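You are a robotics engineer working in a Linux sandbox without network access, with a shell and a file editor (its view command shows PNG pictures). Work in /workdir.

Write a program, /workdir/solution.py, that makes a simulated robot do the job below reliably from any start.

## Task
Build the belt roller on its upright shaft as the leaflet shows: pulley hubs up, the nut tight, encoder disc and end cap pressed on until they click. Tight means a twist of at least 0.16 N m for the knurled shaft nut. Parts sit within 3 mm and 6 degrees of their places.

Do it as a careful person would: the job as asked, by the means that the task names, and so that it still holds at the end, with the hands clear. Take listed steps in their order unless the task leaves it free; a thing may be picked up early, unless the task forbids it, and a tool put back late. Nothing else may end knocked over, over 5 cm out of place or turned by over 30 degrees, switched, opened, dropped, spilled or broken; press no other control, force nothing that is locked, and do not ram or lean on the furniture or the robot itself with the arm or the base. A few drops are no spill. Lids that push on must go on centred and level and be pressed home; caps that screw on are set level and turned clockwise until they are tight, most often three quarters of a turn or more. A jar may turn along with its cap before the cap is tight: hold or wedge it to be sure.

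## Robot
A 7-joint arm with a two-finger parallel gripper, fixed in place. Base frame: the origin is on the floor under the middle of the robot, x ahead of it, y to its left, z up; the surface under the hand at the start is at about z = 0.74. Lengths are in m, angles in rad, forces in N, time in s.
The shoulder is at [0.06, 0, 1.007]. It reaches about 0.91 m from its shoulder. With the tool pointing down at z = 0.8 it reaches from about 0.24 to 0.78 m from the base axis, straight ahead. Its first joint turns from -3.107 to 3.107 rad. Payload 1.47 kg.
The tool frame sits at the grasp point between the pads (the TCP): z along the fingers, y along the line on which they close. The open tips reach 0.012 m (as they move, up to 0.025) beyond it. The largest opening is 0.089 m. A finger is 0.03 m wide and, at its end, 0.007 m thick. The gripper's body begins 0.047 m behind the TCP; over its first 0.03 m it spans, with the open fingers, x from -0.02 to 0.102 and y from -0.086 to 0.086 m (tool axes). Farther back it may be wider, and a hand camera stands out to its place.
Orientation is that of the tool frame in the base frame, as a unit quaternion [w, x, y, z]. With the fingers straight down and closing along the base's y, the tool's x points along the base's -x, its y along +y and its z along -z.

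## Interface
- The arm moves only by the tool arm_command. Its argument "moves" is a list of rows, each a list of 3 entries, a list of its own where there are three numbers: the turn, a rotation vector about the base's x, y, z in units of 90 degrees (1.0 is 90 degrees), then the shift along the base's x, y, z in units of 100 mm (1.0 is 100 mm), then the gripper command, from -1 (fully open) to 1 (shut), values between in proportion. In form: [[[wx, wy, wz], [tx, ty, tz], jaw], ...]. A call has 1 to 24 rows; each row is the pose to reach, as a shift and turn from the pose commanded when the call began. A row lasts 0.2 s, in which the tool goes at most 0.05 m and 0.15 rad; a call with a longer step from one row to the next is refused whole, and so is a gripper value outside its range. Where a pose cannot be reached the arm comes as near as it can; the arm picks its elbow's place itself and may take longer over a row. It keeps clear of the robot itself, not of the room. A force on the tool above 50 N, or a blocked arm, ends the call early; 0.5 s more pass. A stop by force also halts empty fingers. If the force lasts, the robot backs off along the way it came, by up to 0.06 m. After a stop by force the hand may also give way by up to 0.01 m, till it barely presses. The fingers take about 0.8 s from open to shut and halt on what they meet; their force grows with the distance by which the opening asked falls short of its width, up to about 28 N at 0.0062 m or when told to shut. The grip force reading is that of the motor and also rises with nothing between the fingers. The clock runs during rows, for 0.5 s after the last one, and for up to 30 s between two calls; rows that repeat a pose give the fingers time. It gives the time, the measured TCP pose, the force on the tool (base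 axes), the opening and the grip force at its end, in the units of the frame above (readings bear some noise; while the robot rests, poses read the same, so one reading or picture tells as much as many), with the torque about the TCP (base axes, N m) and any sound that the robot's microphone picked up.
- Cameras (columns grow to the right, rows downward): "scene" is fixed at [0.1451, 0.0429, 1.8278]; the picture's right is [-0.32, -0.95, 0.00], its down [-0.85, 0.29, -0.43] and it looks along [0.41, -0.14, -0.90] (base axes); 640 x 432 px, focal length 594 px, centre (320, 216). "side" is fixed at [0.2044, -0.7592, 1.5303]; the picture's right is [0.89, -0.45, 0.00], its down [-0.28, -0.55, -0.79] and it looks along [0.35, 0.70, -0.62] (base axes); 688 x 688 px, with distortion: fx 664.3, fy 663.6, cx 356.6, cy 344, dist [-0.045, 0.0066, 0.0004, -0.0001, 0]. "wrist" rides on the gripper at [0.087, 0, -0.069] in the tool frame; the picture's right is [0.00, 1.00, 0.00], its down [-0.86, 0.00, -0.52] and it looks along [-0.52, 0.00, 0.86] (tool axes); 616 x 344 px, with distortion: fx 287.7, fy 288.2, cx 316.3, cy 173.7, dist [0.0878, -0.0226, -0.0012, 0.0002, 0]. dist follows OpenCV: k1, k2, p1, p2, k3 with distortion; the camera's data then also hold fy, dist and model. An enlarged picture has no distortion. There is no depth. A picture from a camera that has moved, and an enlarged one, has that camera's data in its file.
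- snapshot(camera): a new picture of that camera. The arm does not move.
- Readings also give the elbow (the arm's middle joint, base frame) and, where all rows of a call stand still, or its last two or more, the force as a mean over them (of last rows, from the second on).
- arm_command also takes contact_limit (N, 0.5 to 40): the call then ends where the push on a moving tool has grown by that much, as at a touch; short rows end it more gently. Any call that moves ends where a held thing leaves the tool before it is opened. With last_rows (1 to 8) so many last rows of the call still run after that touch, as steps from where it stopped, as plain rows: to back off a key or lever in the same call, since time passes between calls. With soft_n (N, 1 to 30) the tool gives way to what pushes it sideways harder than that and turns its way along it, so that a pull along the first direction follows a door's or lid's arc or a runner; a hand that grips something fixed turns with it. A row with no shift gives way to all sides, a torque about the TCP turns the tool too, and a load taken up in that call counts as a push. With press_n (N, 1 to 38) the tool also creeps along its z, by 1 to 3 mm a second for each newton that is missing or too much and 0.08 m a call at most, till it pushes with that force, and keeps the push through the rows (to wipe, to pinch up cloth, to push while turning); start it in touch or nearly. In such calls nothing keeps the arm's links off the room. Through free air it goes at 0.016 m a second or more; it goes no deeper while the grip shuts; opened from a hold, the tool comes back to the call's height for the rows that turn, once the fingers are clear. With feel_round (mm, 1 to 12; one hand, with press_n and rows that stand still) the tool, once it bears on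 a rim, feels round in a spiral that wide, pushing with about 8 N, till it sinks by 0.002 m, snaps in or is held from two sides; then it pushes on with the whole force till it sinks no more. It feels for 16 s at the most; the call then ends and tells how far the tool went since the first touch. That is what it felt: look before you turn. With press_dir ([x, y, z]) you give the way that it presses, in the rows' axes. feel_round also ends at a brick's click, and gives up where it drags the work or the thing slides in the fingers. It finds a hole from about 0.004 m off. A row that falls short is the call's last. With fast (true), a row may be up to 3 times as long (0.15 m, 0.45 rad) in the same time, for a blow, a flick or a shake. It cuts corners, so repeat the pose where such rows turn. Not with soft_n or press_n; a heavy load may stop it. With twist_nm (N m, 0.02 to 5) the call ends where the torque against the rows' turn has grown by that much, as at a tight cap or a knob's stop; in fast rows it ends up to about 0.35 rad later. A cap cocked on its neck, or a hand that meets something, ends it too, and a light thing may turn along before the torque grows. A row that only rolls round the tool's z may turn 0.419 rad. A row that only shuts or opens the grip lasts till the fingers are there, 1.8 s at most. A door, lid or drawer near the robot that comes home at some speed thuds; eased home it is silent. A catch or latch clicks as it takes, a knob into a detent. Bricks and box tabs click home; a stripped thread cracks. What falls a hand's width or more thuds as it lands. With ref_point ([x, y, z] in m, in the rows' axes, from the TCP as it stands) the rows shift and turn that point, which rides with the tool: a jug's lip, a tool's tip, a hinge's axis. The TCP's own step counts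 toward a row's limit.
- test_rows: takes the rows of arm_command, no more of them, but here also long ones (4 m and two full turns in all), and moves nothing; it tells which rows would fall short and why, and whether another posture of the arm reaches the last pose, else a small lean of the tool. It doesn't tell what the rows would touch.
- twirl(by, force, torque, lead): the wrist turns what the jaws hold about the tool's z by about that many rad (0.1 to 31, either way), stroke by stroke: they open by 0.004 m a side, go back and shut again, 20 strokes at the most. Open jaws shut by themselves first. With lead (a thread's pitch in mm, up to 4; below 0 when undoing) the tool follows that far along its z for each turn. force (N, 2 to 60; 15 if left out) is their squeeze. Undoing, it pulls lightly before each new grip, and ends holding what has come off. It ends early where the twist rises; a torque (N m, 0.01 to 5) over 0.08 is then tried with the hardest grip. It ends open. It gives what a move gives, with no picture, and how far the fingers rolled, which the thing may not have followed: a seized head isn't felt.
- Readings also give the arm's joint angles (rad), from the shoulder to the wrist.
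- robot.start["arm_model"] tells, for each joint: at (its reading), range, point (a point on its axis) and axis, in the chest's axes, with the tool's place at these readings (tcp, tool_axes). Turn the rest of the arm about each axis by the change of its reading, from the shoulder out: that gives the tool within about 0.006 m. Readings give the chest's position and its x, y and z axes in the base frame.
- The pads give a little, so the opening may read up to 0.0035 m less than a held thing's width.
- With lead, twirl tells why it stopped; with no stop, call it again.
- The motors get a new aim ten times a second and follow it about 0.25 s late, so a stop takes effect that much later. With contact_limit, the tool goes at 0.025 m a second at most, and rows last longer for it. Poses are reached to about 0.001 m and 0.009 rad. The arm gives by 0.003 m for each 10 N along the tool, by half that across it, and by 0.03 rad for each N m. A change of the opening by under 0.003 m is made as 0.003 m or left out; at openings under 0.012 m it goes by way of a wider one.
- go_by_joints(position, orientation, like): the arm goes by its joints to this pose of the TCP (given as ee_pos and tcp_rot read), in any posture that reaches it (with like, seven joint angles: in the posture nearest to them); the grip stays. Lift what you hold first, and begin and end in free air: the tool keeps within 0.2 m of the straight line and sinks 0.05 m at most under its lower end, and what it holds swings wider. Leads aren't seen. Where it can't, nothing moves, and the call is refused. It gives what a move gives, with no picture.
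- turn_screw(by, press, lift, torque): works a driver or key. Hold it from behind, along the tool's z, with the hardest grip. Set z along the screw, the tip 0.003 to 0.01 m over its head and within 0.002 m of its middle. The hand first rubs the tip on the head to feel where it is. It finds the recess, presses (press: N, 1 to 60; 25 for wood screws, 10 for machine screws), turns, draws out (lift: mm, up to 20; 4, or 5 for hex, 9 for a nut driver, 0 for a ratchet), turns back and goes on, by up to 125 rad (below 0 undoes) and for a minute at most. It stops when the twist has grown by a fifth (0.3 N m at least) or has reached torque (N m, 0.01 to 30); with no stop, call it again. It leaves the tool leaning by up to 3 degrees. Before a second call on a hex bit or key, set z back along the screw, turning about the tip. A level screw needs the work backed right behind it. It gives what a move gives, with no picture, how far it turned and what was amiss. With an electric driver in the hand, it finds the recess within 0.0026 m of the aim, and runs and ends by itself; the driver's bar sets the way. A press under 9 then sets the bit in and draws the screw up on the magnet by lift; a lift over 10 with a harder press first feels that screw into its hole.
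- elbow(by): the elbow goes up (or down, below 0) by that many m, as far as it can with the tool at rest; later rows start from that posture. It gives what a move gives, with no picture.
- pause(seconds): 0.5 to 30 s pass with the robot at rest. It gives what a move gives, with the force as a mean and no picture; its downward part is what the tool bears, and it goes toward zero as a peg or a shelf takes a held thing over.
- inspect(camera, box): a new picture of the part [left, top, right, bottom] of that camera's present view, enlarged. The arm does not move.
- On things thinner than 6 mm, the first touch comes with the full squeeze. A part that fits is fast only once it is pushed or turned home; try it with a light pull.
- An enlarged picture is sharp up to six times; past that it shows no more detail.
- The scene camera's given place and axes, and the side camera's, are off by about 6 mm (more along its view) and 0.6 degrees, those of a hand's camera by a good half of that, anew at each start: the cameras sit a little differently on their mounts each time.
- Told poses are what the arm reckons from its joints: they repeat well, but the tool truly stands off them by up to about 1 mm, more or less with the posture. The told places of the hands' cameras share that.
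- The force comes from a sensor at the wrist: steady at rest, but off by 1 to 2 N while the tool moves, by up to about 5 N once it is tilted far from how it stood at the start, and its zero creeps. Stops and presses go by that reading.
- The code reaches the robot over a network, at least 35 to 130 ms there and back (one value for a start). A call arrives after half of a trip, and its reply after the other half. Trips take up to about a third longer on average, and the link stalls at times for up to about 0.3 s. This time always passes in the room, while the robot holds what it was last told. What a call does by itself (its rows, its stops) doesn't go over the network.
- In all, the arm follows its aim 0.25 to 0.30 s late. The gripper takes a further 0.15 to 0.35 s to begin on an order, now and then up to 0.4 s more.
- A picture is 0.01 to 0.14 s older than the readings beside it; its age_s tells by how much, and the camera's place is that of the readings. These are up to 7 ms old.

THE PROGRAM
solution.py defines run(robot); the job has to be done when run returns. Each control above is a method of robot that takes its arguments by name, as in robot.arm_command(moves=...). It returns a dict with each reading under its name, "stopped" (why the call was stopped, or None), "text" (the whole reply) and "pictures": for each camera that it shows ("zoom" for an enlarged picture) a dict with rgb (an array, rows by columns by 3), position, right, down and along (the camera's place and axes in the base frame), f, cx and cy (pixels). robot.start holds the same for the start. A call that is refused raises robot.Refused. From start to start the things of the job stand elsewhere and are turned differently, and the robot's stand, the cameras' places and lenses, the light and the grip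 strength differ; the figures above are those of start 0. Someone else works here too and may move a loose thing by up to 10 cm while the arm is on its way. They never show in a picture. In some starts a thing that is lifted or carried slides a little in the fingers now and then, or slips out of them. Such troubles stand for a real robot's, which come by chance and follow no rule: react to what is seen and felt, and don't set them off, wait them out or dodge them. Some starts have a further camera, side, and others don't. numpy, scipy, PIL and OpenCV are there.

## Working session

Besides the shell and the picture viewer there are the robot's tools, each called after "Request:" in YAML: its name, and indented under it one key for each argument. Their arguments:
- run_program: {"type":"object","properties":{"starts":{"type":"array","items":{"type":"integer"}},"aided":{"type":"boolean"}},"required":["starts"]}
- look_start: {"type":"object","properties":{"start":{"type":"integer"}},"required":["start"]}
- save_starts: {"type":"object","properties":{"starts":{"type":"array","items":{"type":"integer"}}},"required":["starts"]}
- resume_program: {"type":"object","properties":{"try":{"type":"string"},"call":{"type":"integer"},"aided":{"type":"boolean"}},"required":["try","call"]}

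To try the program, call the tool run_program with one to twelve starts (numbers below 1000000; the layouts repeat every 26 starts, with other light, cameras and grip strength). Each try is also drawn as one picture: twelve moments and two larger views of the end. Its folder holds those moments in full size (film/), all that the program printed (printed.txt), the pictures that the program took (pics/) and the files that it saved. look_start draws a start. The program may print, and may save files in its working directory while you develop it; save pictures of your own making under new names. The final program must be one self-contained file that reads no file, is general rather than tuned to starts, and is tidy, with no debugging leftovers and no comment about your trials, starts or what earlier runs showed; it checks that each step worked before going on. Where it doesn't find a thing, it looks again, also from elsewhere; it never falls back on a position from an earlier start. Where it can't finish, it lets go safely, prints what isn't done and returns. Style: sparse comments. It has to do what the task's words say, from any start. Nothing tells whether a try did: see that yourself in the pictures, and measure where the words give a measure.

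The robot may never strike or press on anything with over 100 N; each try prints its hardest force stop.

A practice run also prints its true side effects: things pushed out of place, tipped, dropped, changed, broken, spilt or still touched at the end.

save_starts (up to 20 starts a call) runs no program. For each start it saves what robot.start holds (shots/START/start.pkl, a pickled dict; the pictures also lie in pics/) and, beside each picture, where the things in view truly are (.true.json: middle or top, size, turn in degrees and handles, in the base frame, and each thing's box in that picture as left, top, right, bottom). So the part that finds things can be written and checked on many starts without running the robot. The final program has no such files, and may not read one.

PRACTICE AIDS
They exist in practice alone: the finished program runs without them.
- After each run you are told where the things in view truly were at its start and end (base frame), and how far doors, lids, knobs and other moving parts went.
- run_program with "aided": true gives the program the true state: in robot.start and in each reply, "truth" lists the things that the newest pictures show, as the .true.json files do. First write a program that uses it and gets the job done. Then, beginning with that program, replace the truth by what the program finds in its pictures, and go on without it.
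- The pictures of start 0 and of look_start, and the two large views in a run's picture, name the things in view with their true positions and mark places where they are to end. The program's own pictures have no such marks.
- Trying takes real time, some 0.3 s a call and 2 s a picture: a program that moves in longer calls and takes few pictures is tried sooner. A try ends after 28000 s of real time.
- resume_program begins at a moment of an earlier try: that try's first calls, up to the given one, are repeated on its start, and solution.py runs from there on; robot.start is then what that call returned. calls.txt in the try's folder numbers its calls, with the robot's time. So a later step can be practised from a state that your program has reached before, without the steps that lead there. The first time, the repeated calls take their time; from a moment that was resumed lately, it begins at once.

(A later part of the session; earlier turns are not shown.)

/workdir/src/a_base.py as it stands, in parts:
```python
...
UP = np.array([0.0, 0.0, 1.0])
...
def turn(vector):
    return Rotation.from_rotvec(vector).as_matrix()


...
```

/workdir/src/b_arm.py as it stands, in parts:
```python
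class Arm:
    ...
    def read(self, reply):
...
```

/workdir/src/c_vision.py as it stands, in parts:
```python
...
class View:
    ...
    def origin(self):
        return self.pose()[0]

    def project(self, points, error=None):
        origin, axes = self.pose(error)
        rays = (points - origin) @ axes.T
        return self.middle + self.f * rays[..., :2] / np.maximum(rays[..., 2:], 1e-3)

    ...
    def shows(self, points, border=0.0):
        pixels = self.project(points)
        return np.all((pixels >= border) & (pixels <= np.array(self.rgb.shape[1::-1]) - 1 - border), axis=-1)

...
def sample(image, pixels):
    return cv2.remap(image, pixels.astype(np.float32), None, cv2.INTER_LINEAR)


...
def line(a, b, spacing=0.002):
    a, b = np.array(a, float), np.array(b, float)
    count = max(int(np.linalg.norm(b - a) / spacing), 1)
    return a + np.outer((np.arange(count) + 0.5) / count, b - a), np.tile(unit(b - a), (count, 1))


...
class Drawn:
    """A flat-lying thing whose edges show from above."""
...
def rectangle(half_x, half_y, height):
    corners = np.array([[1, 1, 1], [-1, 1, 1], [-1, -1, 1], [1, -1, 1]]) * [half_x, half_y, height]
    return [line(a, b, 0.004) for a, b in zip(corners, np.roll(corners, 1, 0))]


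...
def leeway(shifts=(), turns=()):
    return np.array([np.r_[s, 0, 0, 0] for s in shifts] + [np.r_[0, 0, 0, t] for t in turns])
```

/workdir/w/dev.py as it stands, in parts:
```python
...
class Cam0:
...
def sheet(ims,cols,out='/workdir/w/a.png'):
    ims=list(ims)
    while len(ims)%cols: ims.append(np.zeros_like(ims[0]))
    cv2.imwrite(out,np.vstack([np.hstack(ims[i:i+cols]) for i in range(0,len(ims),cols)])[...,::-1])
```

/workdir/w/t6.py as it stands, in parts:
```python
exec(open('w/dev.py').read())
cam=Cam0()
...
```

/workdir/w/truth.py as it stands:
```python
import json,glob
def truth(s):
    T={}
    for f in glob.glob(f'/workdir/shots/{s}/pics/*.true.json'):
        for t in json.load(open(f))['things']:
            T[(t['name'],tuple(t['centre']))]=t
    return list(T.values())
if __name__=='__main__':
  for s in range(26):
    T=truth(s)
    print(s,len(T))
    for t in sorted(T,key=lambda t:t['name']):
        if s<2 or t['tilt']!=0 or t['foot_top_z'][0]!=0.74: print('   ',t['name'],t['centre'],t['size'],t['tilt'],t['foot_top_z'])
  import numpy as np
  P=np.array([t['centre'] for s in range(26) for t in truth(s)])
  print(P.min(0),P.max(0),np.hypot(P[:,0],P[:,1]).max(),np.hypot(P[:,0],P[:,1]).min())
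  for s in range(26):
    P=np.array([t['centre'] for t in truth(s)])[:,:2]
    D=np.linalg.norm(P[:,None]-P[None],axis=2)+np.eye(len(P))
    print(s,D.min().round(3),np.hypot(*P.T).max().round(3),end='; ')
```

```bash
cd /workdir && cat > w/t7.py <<'EOF'
exec(open('w/dev.py').read())
import sys
ims=[]
for s in (52,54,57,60,61,63,66,68,71,73,75,77):
    L=[View(p,Cam0()) for p in pickle.load(open(f'runs/021_start{s}/log.pkl','rb'))]
    X,Y=np.meshgrid(np.arange(1.0,0.24,-0.002),np.arange(0.66,-0.66,-0.002),indexing='ij')
    P=np.stack([X,Y,X*0+0.748],-1)
    best=np.full(X.shape,9.); out=np.zeros(X.shape+(3,),np.uint8)
    for v in L:
        d=np.linalg.norm(P[...,:2]-v.origin[:2],axis=-1); d[~v.shows(P)]=9
        im=sample(cv2.GaussianBlur(v.rgb,(0,0),0.8),v.project(P)); m=d<best; out[m]=im[m]; best[m]=d[m]
    cv2.putText(out,f'{s} {len(L)}',(5,20),0,0.6,(255,255,0),2)
    ims.append(out)
sheet(ims,3)
EOF
python w/t7.py
```

```text
(no output)
```

View /workdir/w/a.png

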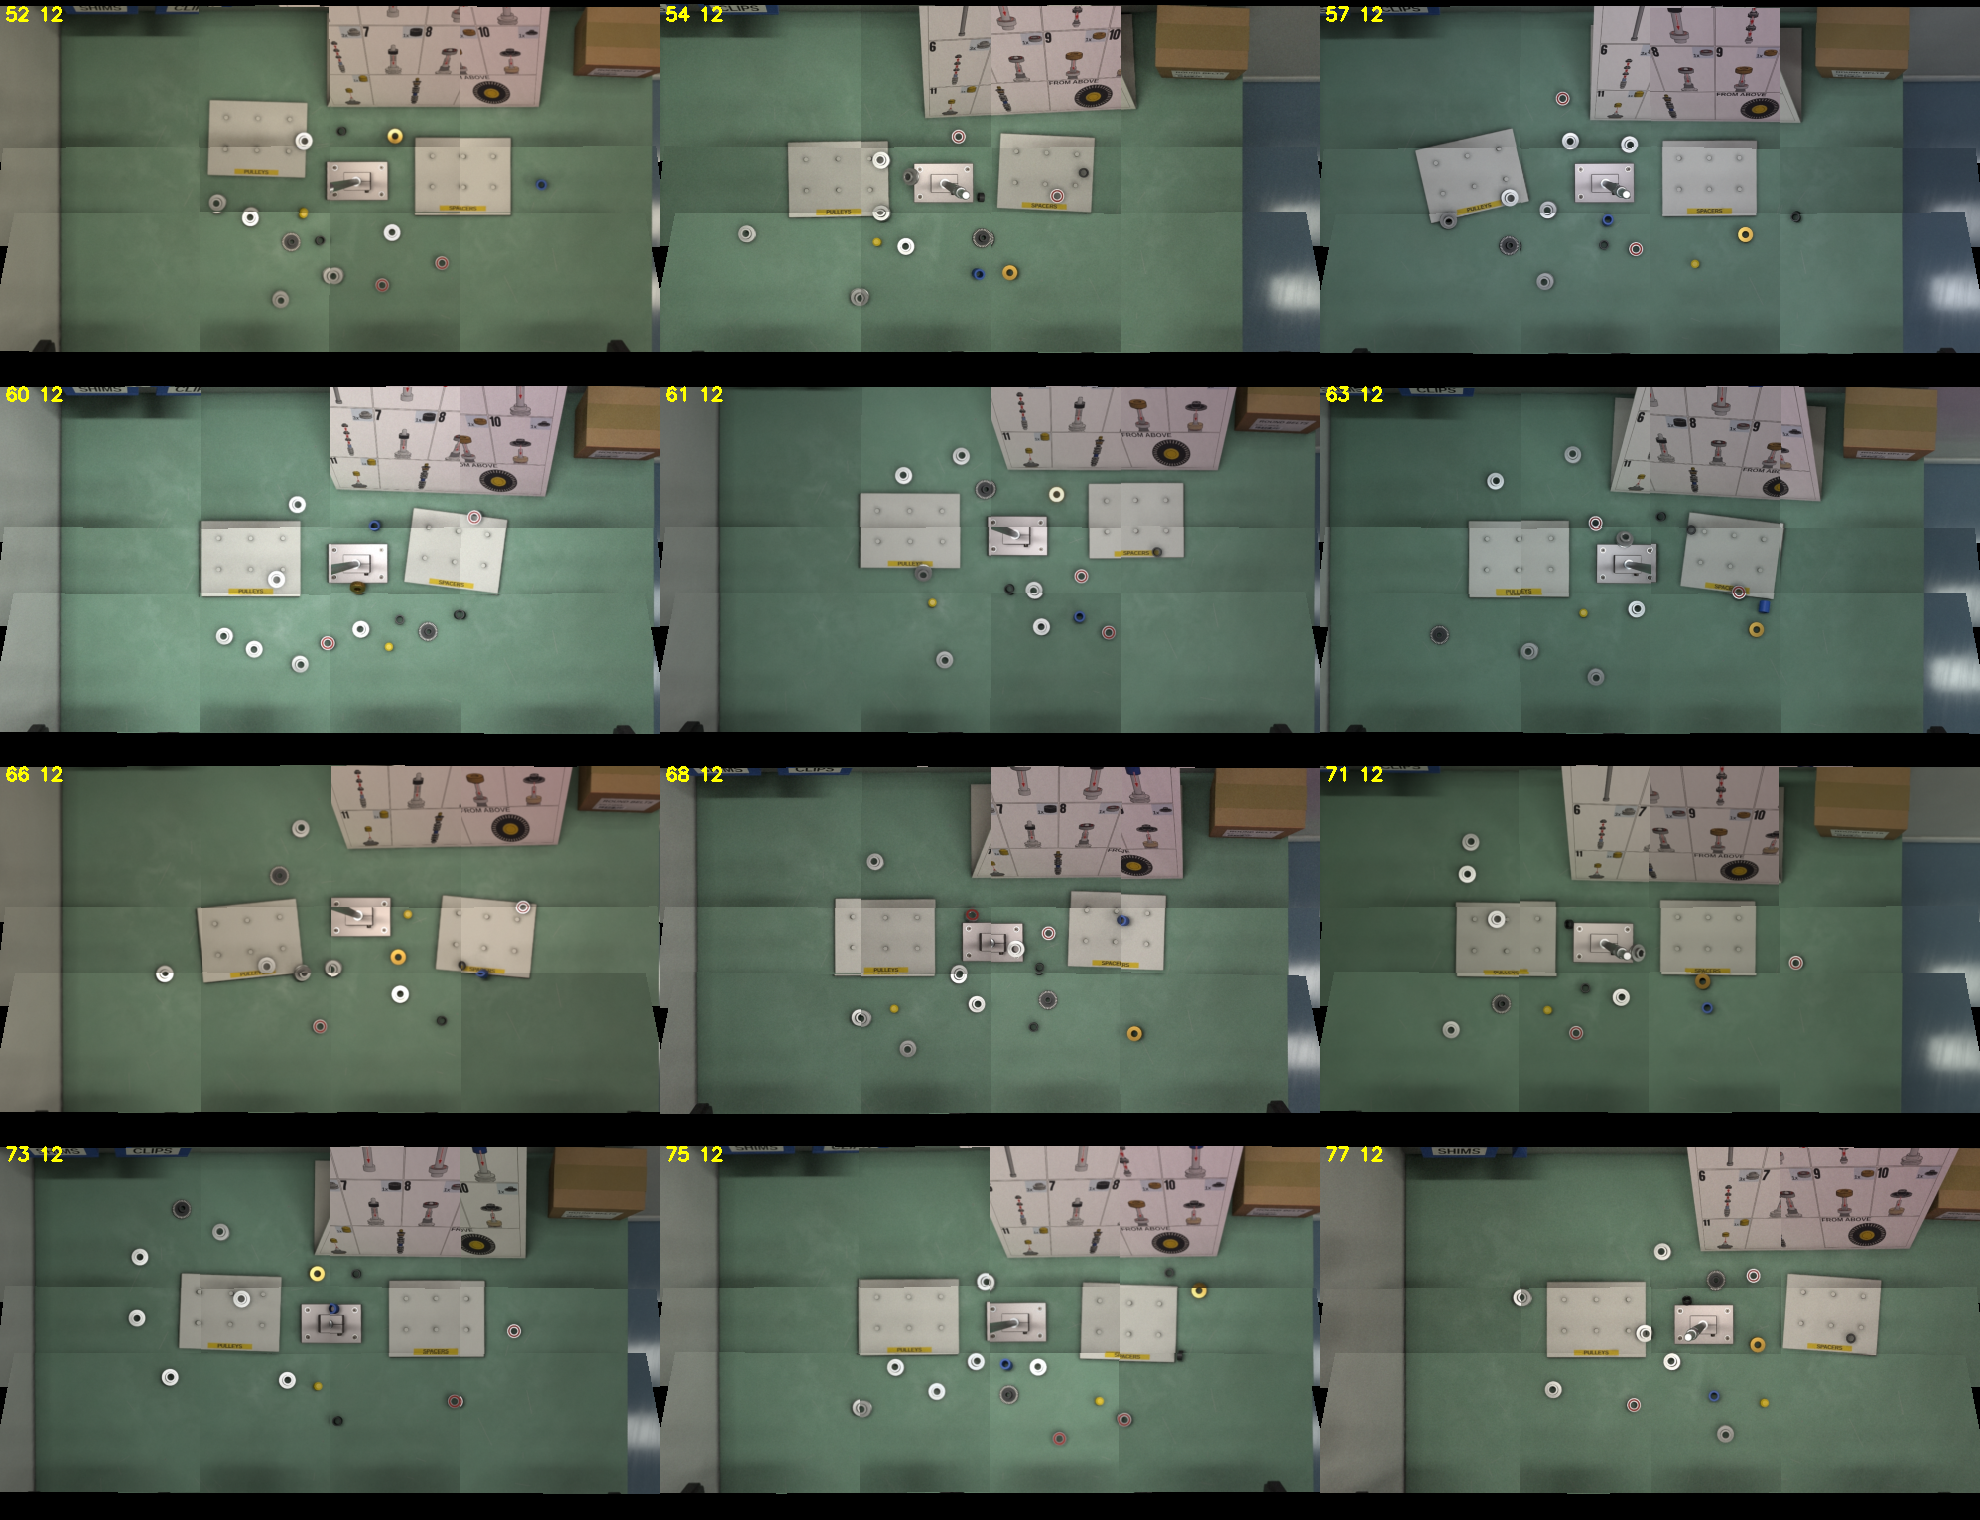

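```bash
cd /workdir && cat > w/t8.py <<'EOF'
exec(open('w/dev.py').read())
ims=[]
def tint(rgb,b=1.2):
    l=np.log(cv2.GaussianBlur(rgb.astype(np.float32),(0,0),b)+4); return l[...,::2]-l[...,1:2]
for s in (52,54,57,60,61,63,66,68,71,73,75,77):
    L=[View(p,Cam0()) for p in pickle.load(open(f'runs/021_start{s}/log.pkl','rb'))]
    T=[tint(v.rgb) for v in L]
    m=np.median(np.concatenate([t[::4,::4].reshape(-1,2) for t in T[:8]]),0)
    print(s,m,[int(np.median(v.rgb[...,1])) for v in L], np.array([np.median(t.reshape(-1,2),0)-m for t in T[1:3]+T[5:7]]).ravel().round(2))
    if s in (52,57,66,71):
      for i in (1,5,6,9):
        d=T[i]-m
        ims.append(np.clip(np.dstack([128+d[...,0]*400,128+0*d[...,0],128+d[...,1]*400]),0,255).astype(np.uint8)[::,::])
sheet([cv2.resize(i,None,fx=.75,fy=.75,interpolation=cv2.INTER_AREA) for i in ims],4)
EOF
python w/t8.py
```

```text
52 [-0.1746 -0.2236] [116, 123, 112, 115, 118, 120, 105, 113, 103, 110, 143, 115] [-0.01 -0.   -0.   -0.    0.01  0.01 -0.   -0.  ]
54 [-0.2134 -0.1811] [127, 122, 119, 115, 110, 109, 126, 105, 112, 117, 145, 90] [-0.   -0.   -0.   -0.    0.    0.    0.01  0.01]
57 [-0.2376 -0.0906] [104, 111, 106, 111, 93, 111, 114, 102, 92, 111, 130, 84] [-0.01 -0.   -0.   -0.    0.01  0.    0.01  0.01]
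60 [-0.2306 -0.1443] [153, 156, 151, 140, 146, 150, 146, 145, 134, 131, 167, 131] [-0.01 -0.   -0.   -0.    0.01  0.01 -0.   -0.  ]
61 [-0.2298 -0.1358] [106, 112, 104, 113, 110, 124, 114, 105, 99, 115, 130, 107] [-0.01 -0.   -0.01 -0.    0.01  0.01 -0.   -0.  ]
63 [-0.2668 -0.1243] [102, 101, 105, 104, 95, 99, 112, 103, 86, 103, 124, 97] [-0.01 -0.   -0.   -0.    0.01  0.    0.    0.01]
66 [-0.1645 -0.2041] [115, 111, 116, 97, 123, 124, 105, 107, 102, 105, 116, 112] [-0.01 -0.   -0.   -0.    0.01  0.   -0.   -0.  ]
68 [-0.198  -0.1544] [105, 110, 125, 113, 118, 118, 107, 113, 102, 102, 133, 96] [-0.01 -0.   -0.   -0.    0.01  0.01 -0.   -0.  ]
71 [-0.2253 -0.1983] [99, 96, 102, 96, 100, 97, 102, 85, 83, 104, 113, 84] [-0.   -0.   -0.    0.    0.01  0.    0.08  0.01]
73 [-0.2193 -0.1621] [97, 101, 98, 100, 103, 104, 102, 96, 90, 101, 131, 86] [-0.   -0.   -0.   -0.    0.01  0.01  0.    0.  ]
75 [-0.216  -0.1659] [117, 121, 138, 112, 121, 122, 123, 113, 107, 111, 139, 128] [-0.01 -0.   -0.    0.    0.02  0.01 -0.   -0.  ]
77 [-0.1884 -0.1758] [110, 112, 117, 112, 113, 115, 113, 100, 101, 105, 118, 119] [-0.01 -0.01 -0.   -0.    0.01  0.   -0.   -0.01]
```

View /workdir/w/a.png

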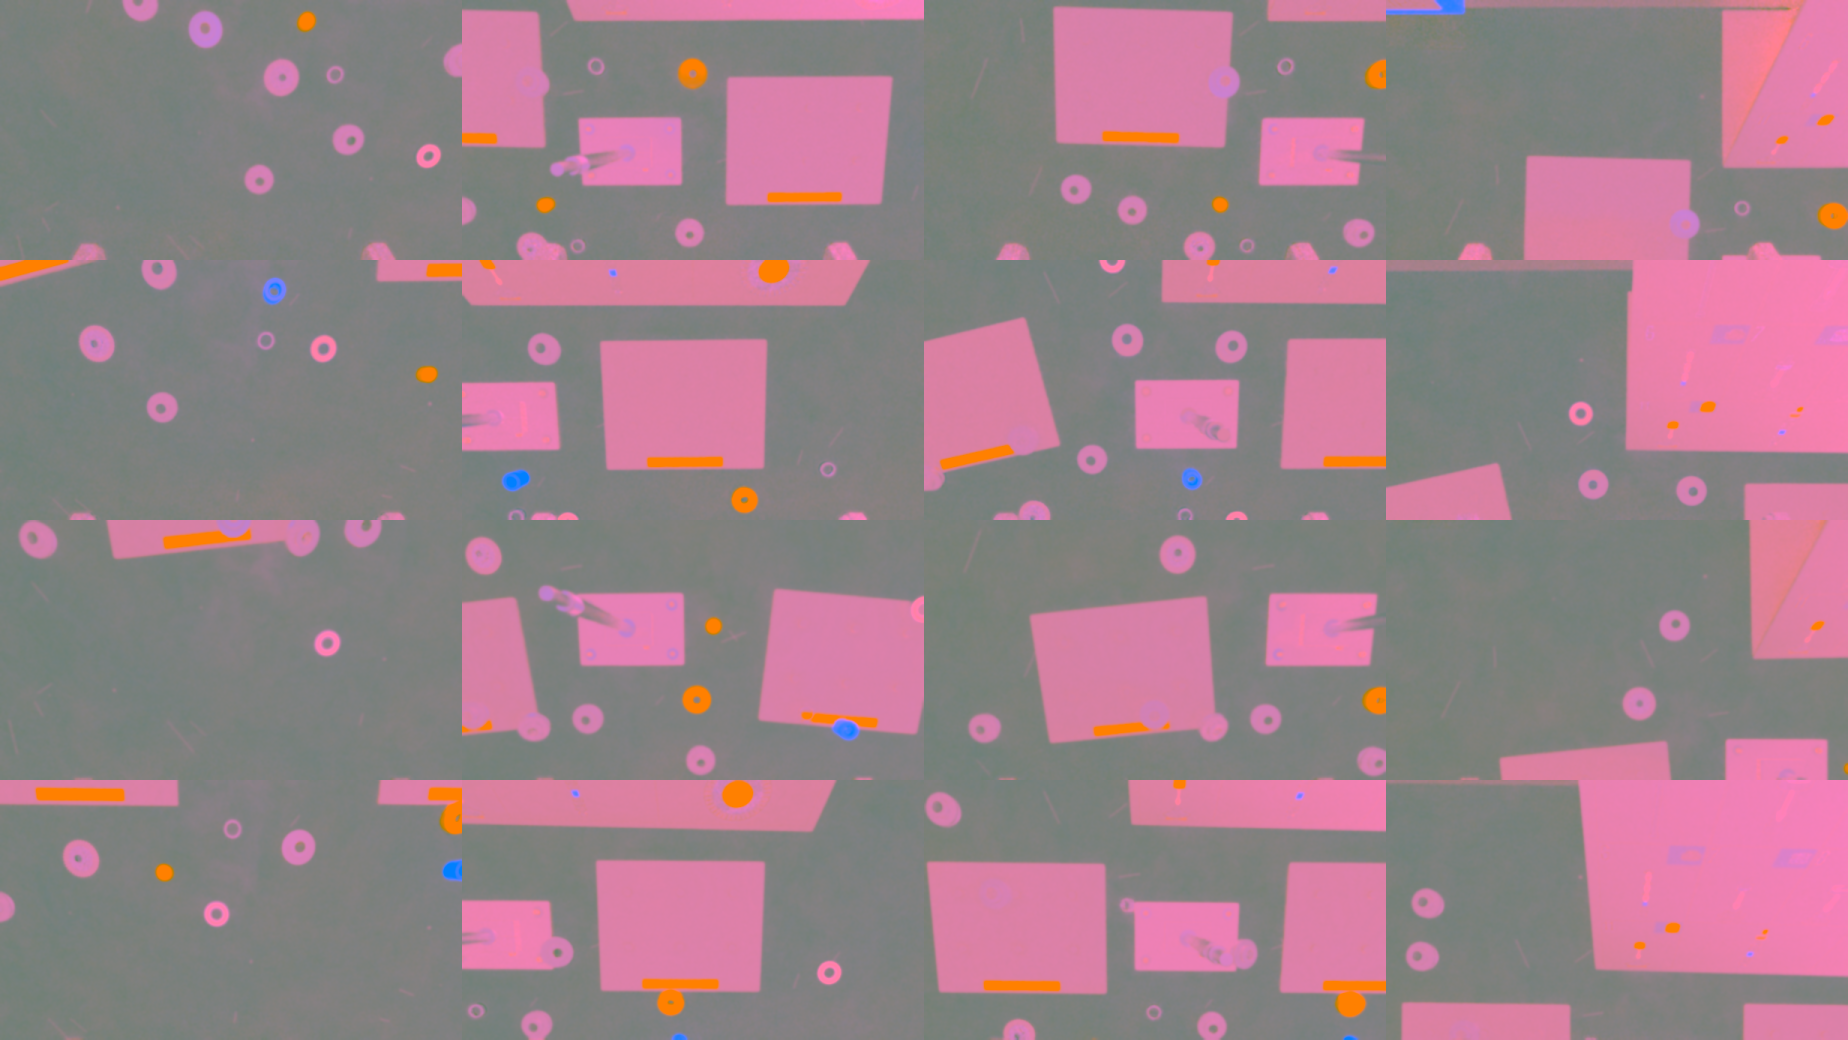

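```bash
cd /workdir && cat > w/t9.py <<'EOF'
exec(open('w/dev.py').read())
def tint(rgb,b=1.0):
    l=np.log(cv2.GaussianBlur(rgb.astype(np.float32),(0,0),b)+4); return l[...,::2]-l[...,1:2]
def rect(v,c,yaw,hx,hy,z,res):
    X,Y=np.meshgrid(np.arange(hx,-hx-1e-9,-res),np.arange(hy,-hy-1e-9,-res),indexing='ij')
    P=np.stack([X,Y,X*0],-1)@turn(UP*yaw).T+[c[0],c[1],z]
    return cv2.remap(v.rgb,v.project(P).astype(np.float32),None,cv2.INTER_CUBIC),v.shows(P)
acc={0:[],1:[],2:[]}
for s in (52,54,57,60,61,63,66,68,71,73,75,77):
    L=[View(p,Cam0()) for p in pickle.load(open(f'runs/021_start{s}/log.pkl','rb'))]
    T=[tint(v.rgb) for v in L]
    m=np.median(np.concatenate([t[::4,::4].reshape(-1,2) for t in T[:8]]),0)
    X,Y=np.meshgrid(np.arange(0.2,1.0,0.004),np.arange(-0.7,0.7,0.004),indexing='ij')
    P=np.stack([X,Y,X*0+0.745],-1); bare=np.zeros(X.shape,bool)
    for v,t in zip(L,T): bare|=v.shows(P)&(np.linalg.norm(sample(t,v.project(P))-m,axis=-1)<0.11)
    solid=1-bare.astype(np.float32)
    out=[]
    for half,n in (((0.04,0.06),1),((0.075,0.0965),2)):
        K=np.stack(np.meshgrid(np.arange(-36,37)*0.004,np.arange(-36,37)*0.004,indexing='ij'),-1)
        yaws=np.radians(np.arange(-90,90,3)); R=[]
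        for yaw in yaws:
            d=(np.abs(K@turn(UP*yaw)[:2,:2])-half).max(-1)
            a,b,c=d<0,(d<0)&(d>-0.012),(d>0.002)&(d<0.014)
            R.append(cv2.filter2D(solid,-1,(0.5*a/a.sum()+0.5*b/b.sum()-c/c.sum()).astype(np.float32)))
        R=np.array(R)
        for k in range(n+1):
            i,r,c=np.unravel_index(R.argmax(),R.shape); sc=R.max(); p=P[r,c].copy()
            R[:,np.linalg.norm(P-p,axis=-1)<0.12]=-1
            out.append(round(float(sc),2))
            if k==n: break
            z=0.75 if n==1 else 0.748; p[2]=z
            v=min(L[4:8],key=lambda v:np.linalg.norm(v.origin[:2]-p[:2]))
            idx=0 if n==1 else (1 if p[1]>plate[1] else 2)
            if n==1: plate=p
            sh=Drawn(rectangle(*[(0.04,0.06),(0.075,0.099),(0.075,0.095)][idx],0))
            p,rot,sc=fit(sh,p,turn(UP*yaws[i]),[v],leeway(np.eye(3)*0.01,[UP*0.05]),[6,4,3,2,1,1,0,0])
            out.append((p.round(3).tolist(),round(float(np.degrees(np.arctan2(rot[1,0],rot[0,0]))),1),round(float(sc),2)))
            im,ok=rect(v,p,np.arctan2(rot[1,0],rot[0,0]),*( (0.05,0.07) if n==1 else (0.1,0.14)),p[2]+(0 if n==1 else 0.006),0.0002 if n==1 else 0.0004)
            acc[idx].append(np.where(ok[...,None],im,np.nan))
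    print(s,out)
ims=[]
for k in acc:
    im=np.nan_to_num(np.nanmedian(acc[k],0)).astype(np.uint8); o=im.copy()
    st=50 if k==0 else 25
    for u in range(0,701,st): cv2.line(o,(u,0),(u,999),(255,0,0) if u==350 else (0,0,255),1); cv2.line(o,(0,u),(999,u),(255,0,0) if u==250 else (0,0,255),1)
    ims.append(cv2.addWeighted(im,0.85,o,0.15,0))
sheet(ims,2)
EOF
python w/t9.py 2>&1 | grep -v -i warn
```

```text
52 [0.96, ([0.638, -0.053, 0.73], 0.2, 0.76), 0.54, 0.9, ([0.648, -0.264, 0.74], 0.0, 0.91), 0.89, ([0.723, 0.147, 0.739], -1.6, 0.71), 0.52]
54 [0.92, ([0.634, 0.092, 0.735], 0.0, 0.73), 0.59, 0.97, ([0.655, -0.111, 0.745], -2.7, 0.88), 0.87, ([0.643, 0.305, 0.745], 1.1, 0.64), 0.56]
57 [0.99, ([0.638, 0.096, 0.759], 0.0, 0.67), 0.6, 0.95, ([0.645, -0.118, 0.745], 0.4, 0.88), 0.86, ([0.654, 0.358, 0.75], 13.1, 0.53), 0.58]
60 [0.89, ([0.633, -0.053, 0.736], 0.2, 0.71), 0.54, 0.94, ([0.659, -0.252, 0.744], -7.3, 0.81), 0.93, ([0.644, 0.159, 0.747], -0.1, 0.72), 0.52]
61 [0.88, ([0.691, -0.053, 0.736], -0.2, 0.72), 0.54, 0.92, ([0.699, 0.16, 0.75], -0.4, 0.68), 0.91, ([0.721, -0.291, 0.748], 0.1, 0.89), 0.52]
63 [0.87, ([0.632, 0.046, 0.734], -0.6, 0.7), 0.54, 0.95, ([0.642, 0.263, 0.743], -0.3, 0.78), 0.89, ([0.65, -0.162, 0.742], -7.5, 0.78), 0.56]
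66 [0.94, ([0.689, -0.06, 0.762], 0.1, 0.68), 0.65, 0.95, ([0.647, -0.31, 0.75], -5.3, 0.81), 0.9, ([0.64, 0.161, 0.752], 5.8, 0.72), 0.68]
68 [0.89, ([0.634, 0.001, 0.728], 0.2, 0.65), 0.54, 0.92, ([0.646, 0.21, 0.741], 0.4, 0.67), 0.86, ([0.659, -0.253, 0.738], -1.8, 0.85), 0.57]
71 [0.89, ([0.635, 0.094, 0.74], -0.7, 0.74), 0.58, 0.9, ([0.641, 0.288, 0.751], -0.8, 0.72), 0.86, ([0.645, -0.115, 0.749], -0.7, 0.88), 0.63]
73 [0.95, ([0.637, -0.009, 0.758], 0.1, 0.57), 0.55, 0.92, ([0.654, 0.2, 0.744], -1.8, 0.71), 0.91, ([0.644, -0.212, 0.742], 0.1, 0.9), 0.6]
75 [0.94, ([0.636, -0.05, 0.734], 0.7, 0.76), 0.55, 0.93, ([0.635, -0.276, 0.743], -1.5, 0.89), 0.91, ([0.647, 0.163, 0.746], 0.5, 0.78), 0.67]
77 [0.98, ([0.631, -0.106, 0.735], 0.0, 0.82), 0.58, 0.97, ([0.652, -0.363, 0.744], -4.0, 0.85), 0.86, ([0.642, 0.109, 0.745], -0.0, 0.66), 0.51]
```

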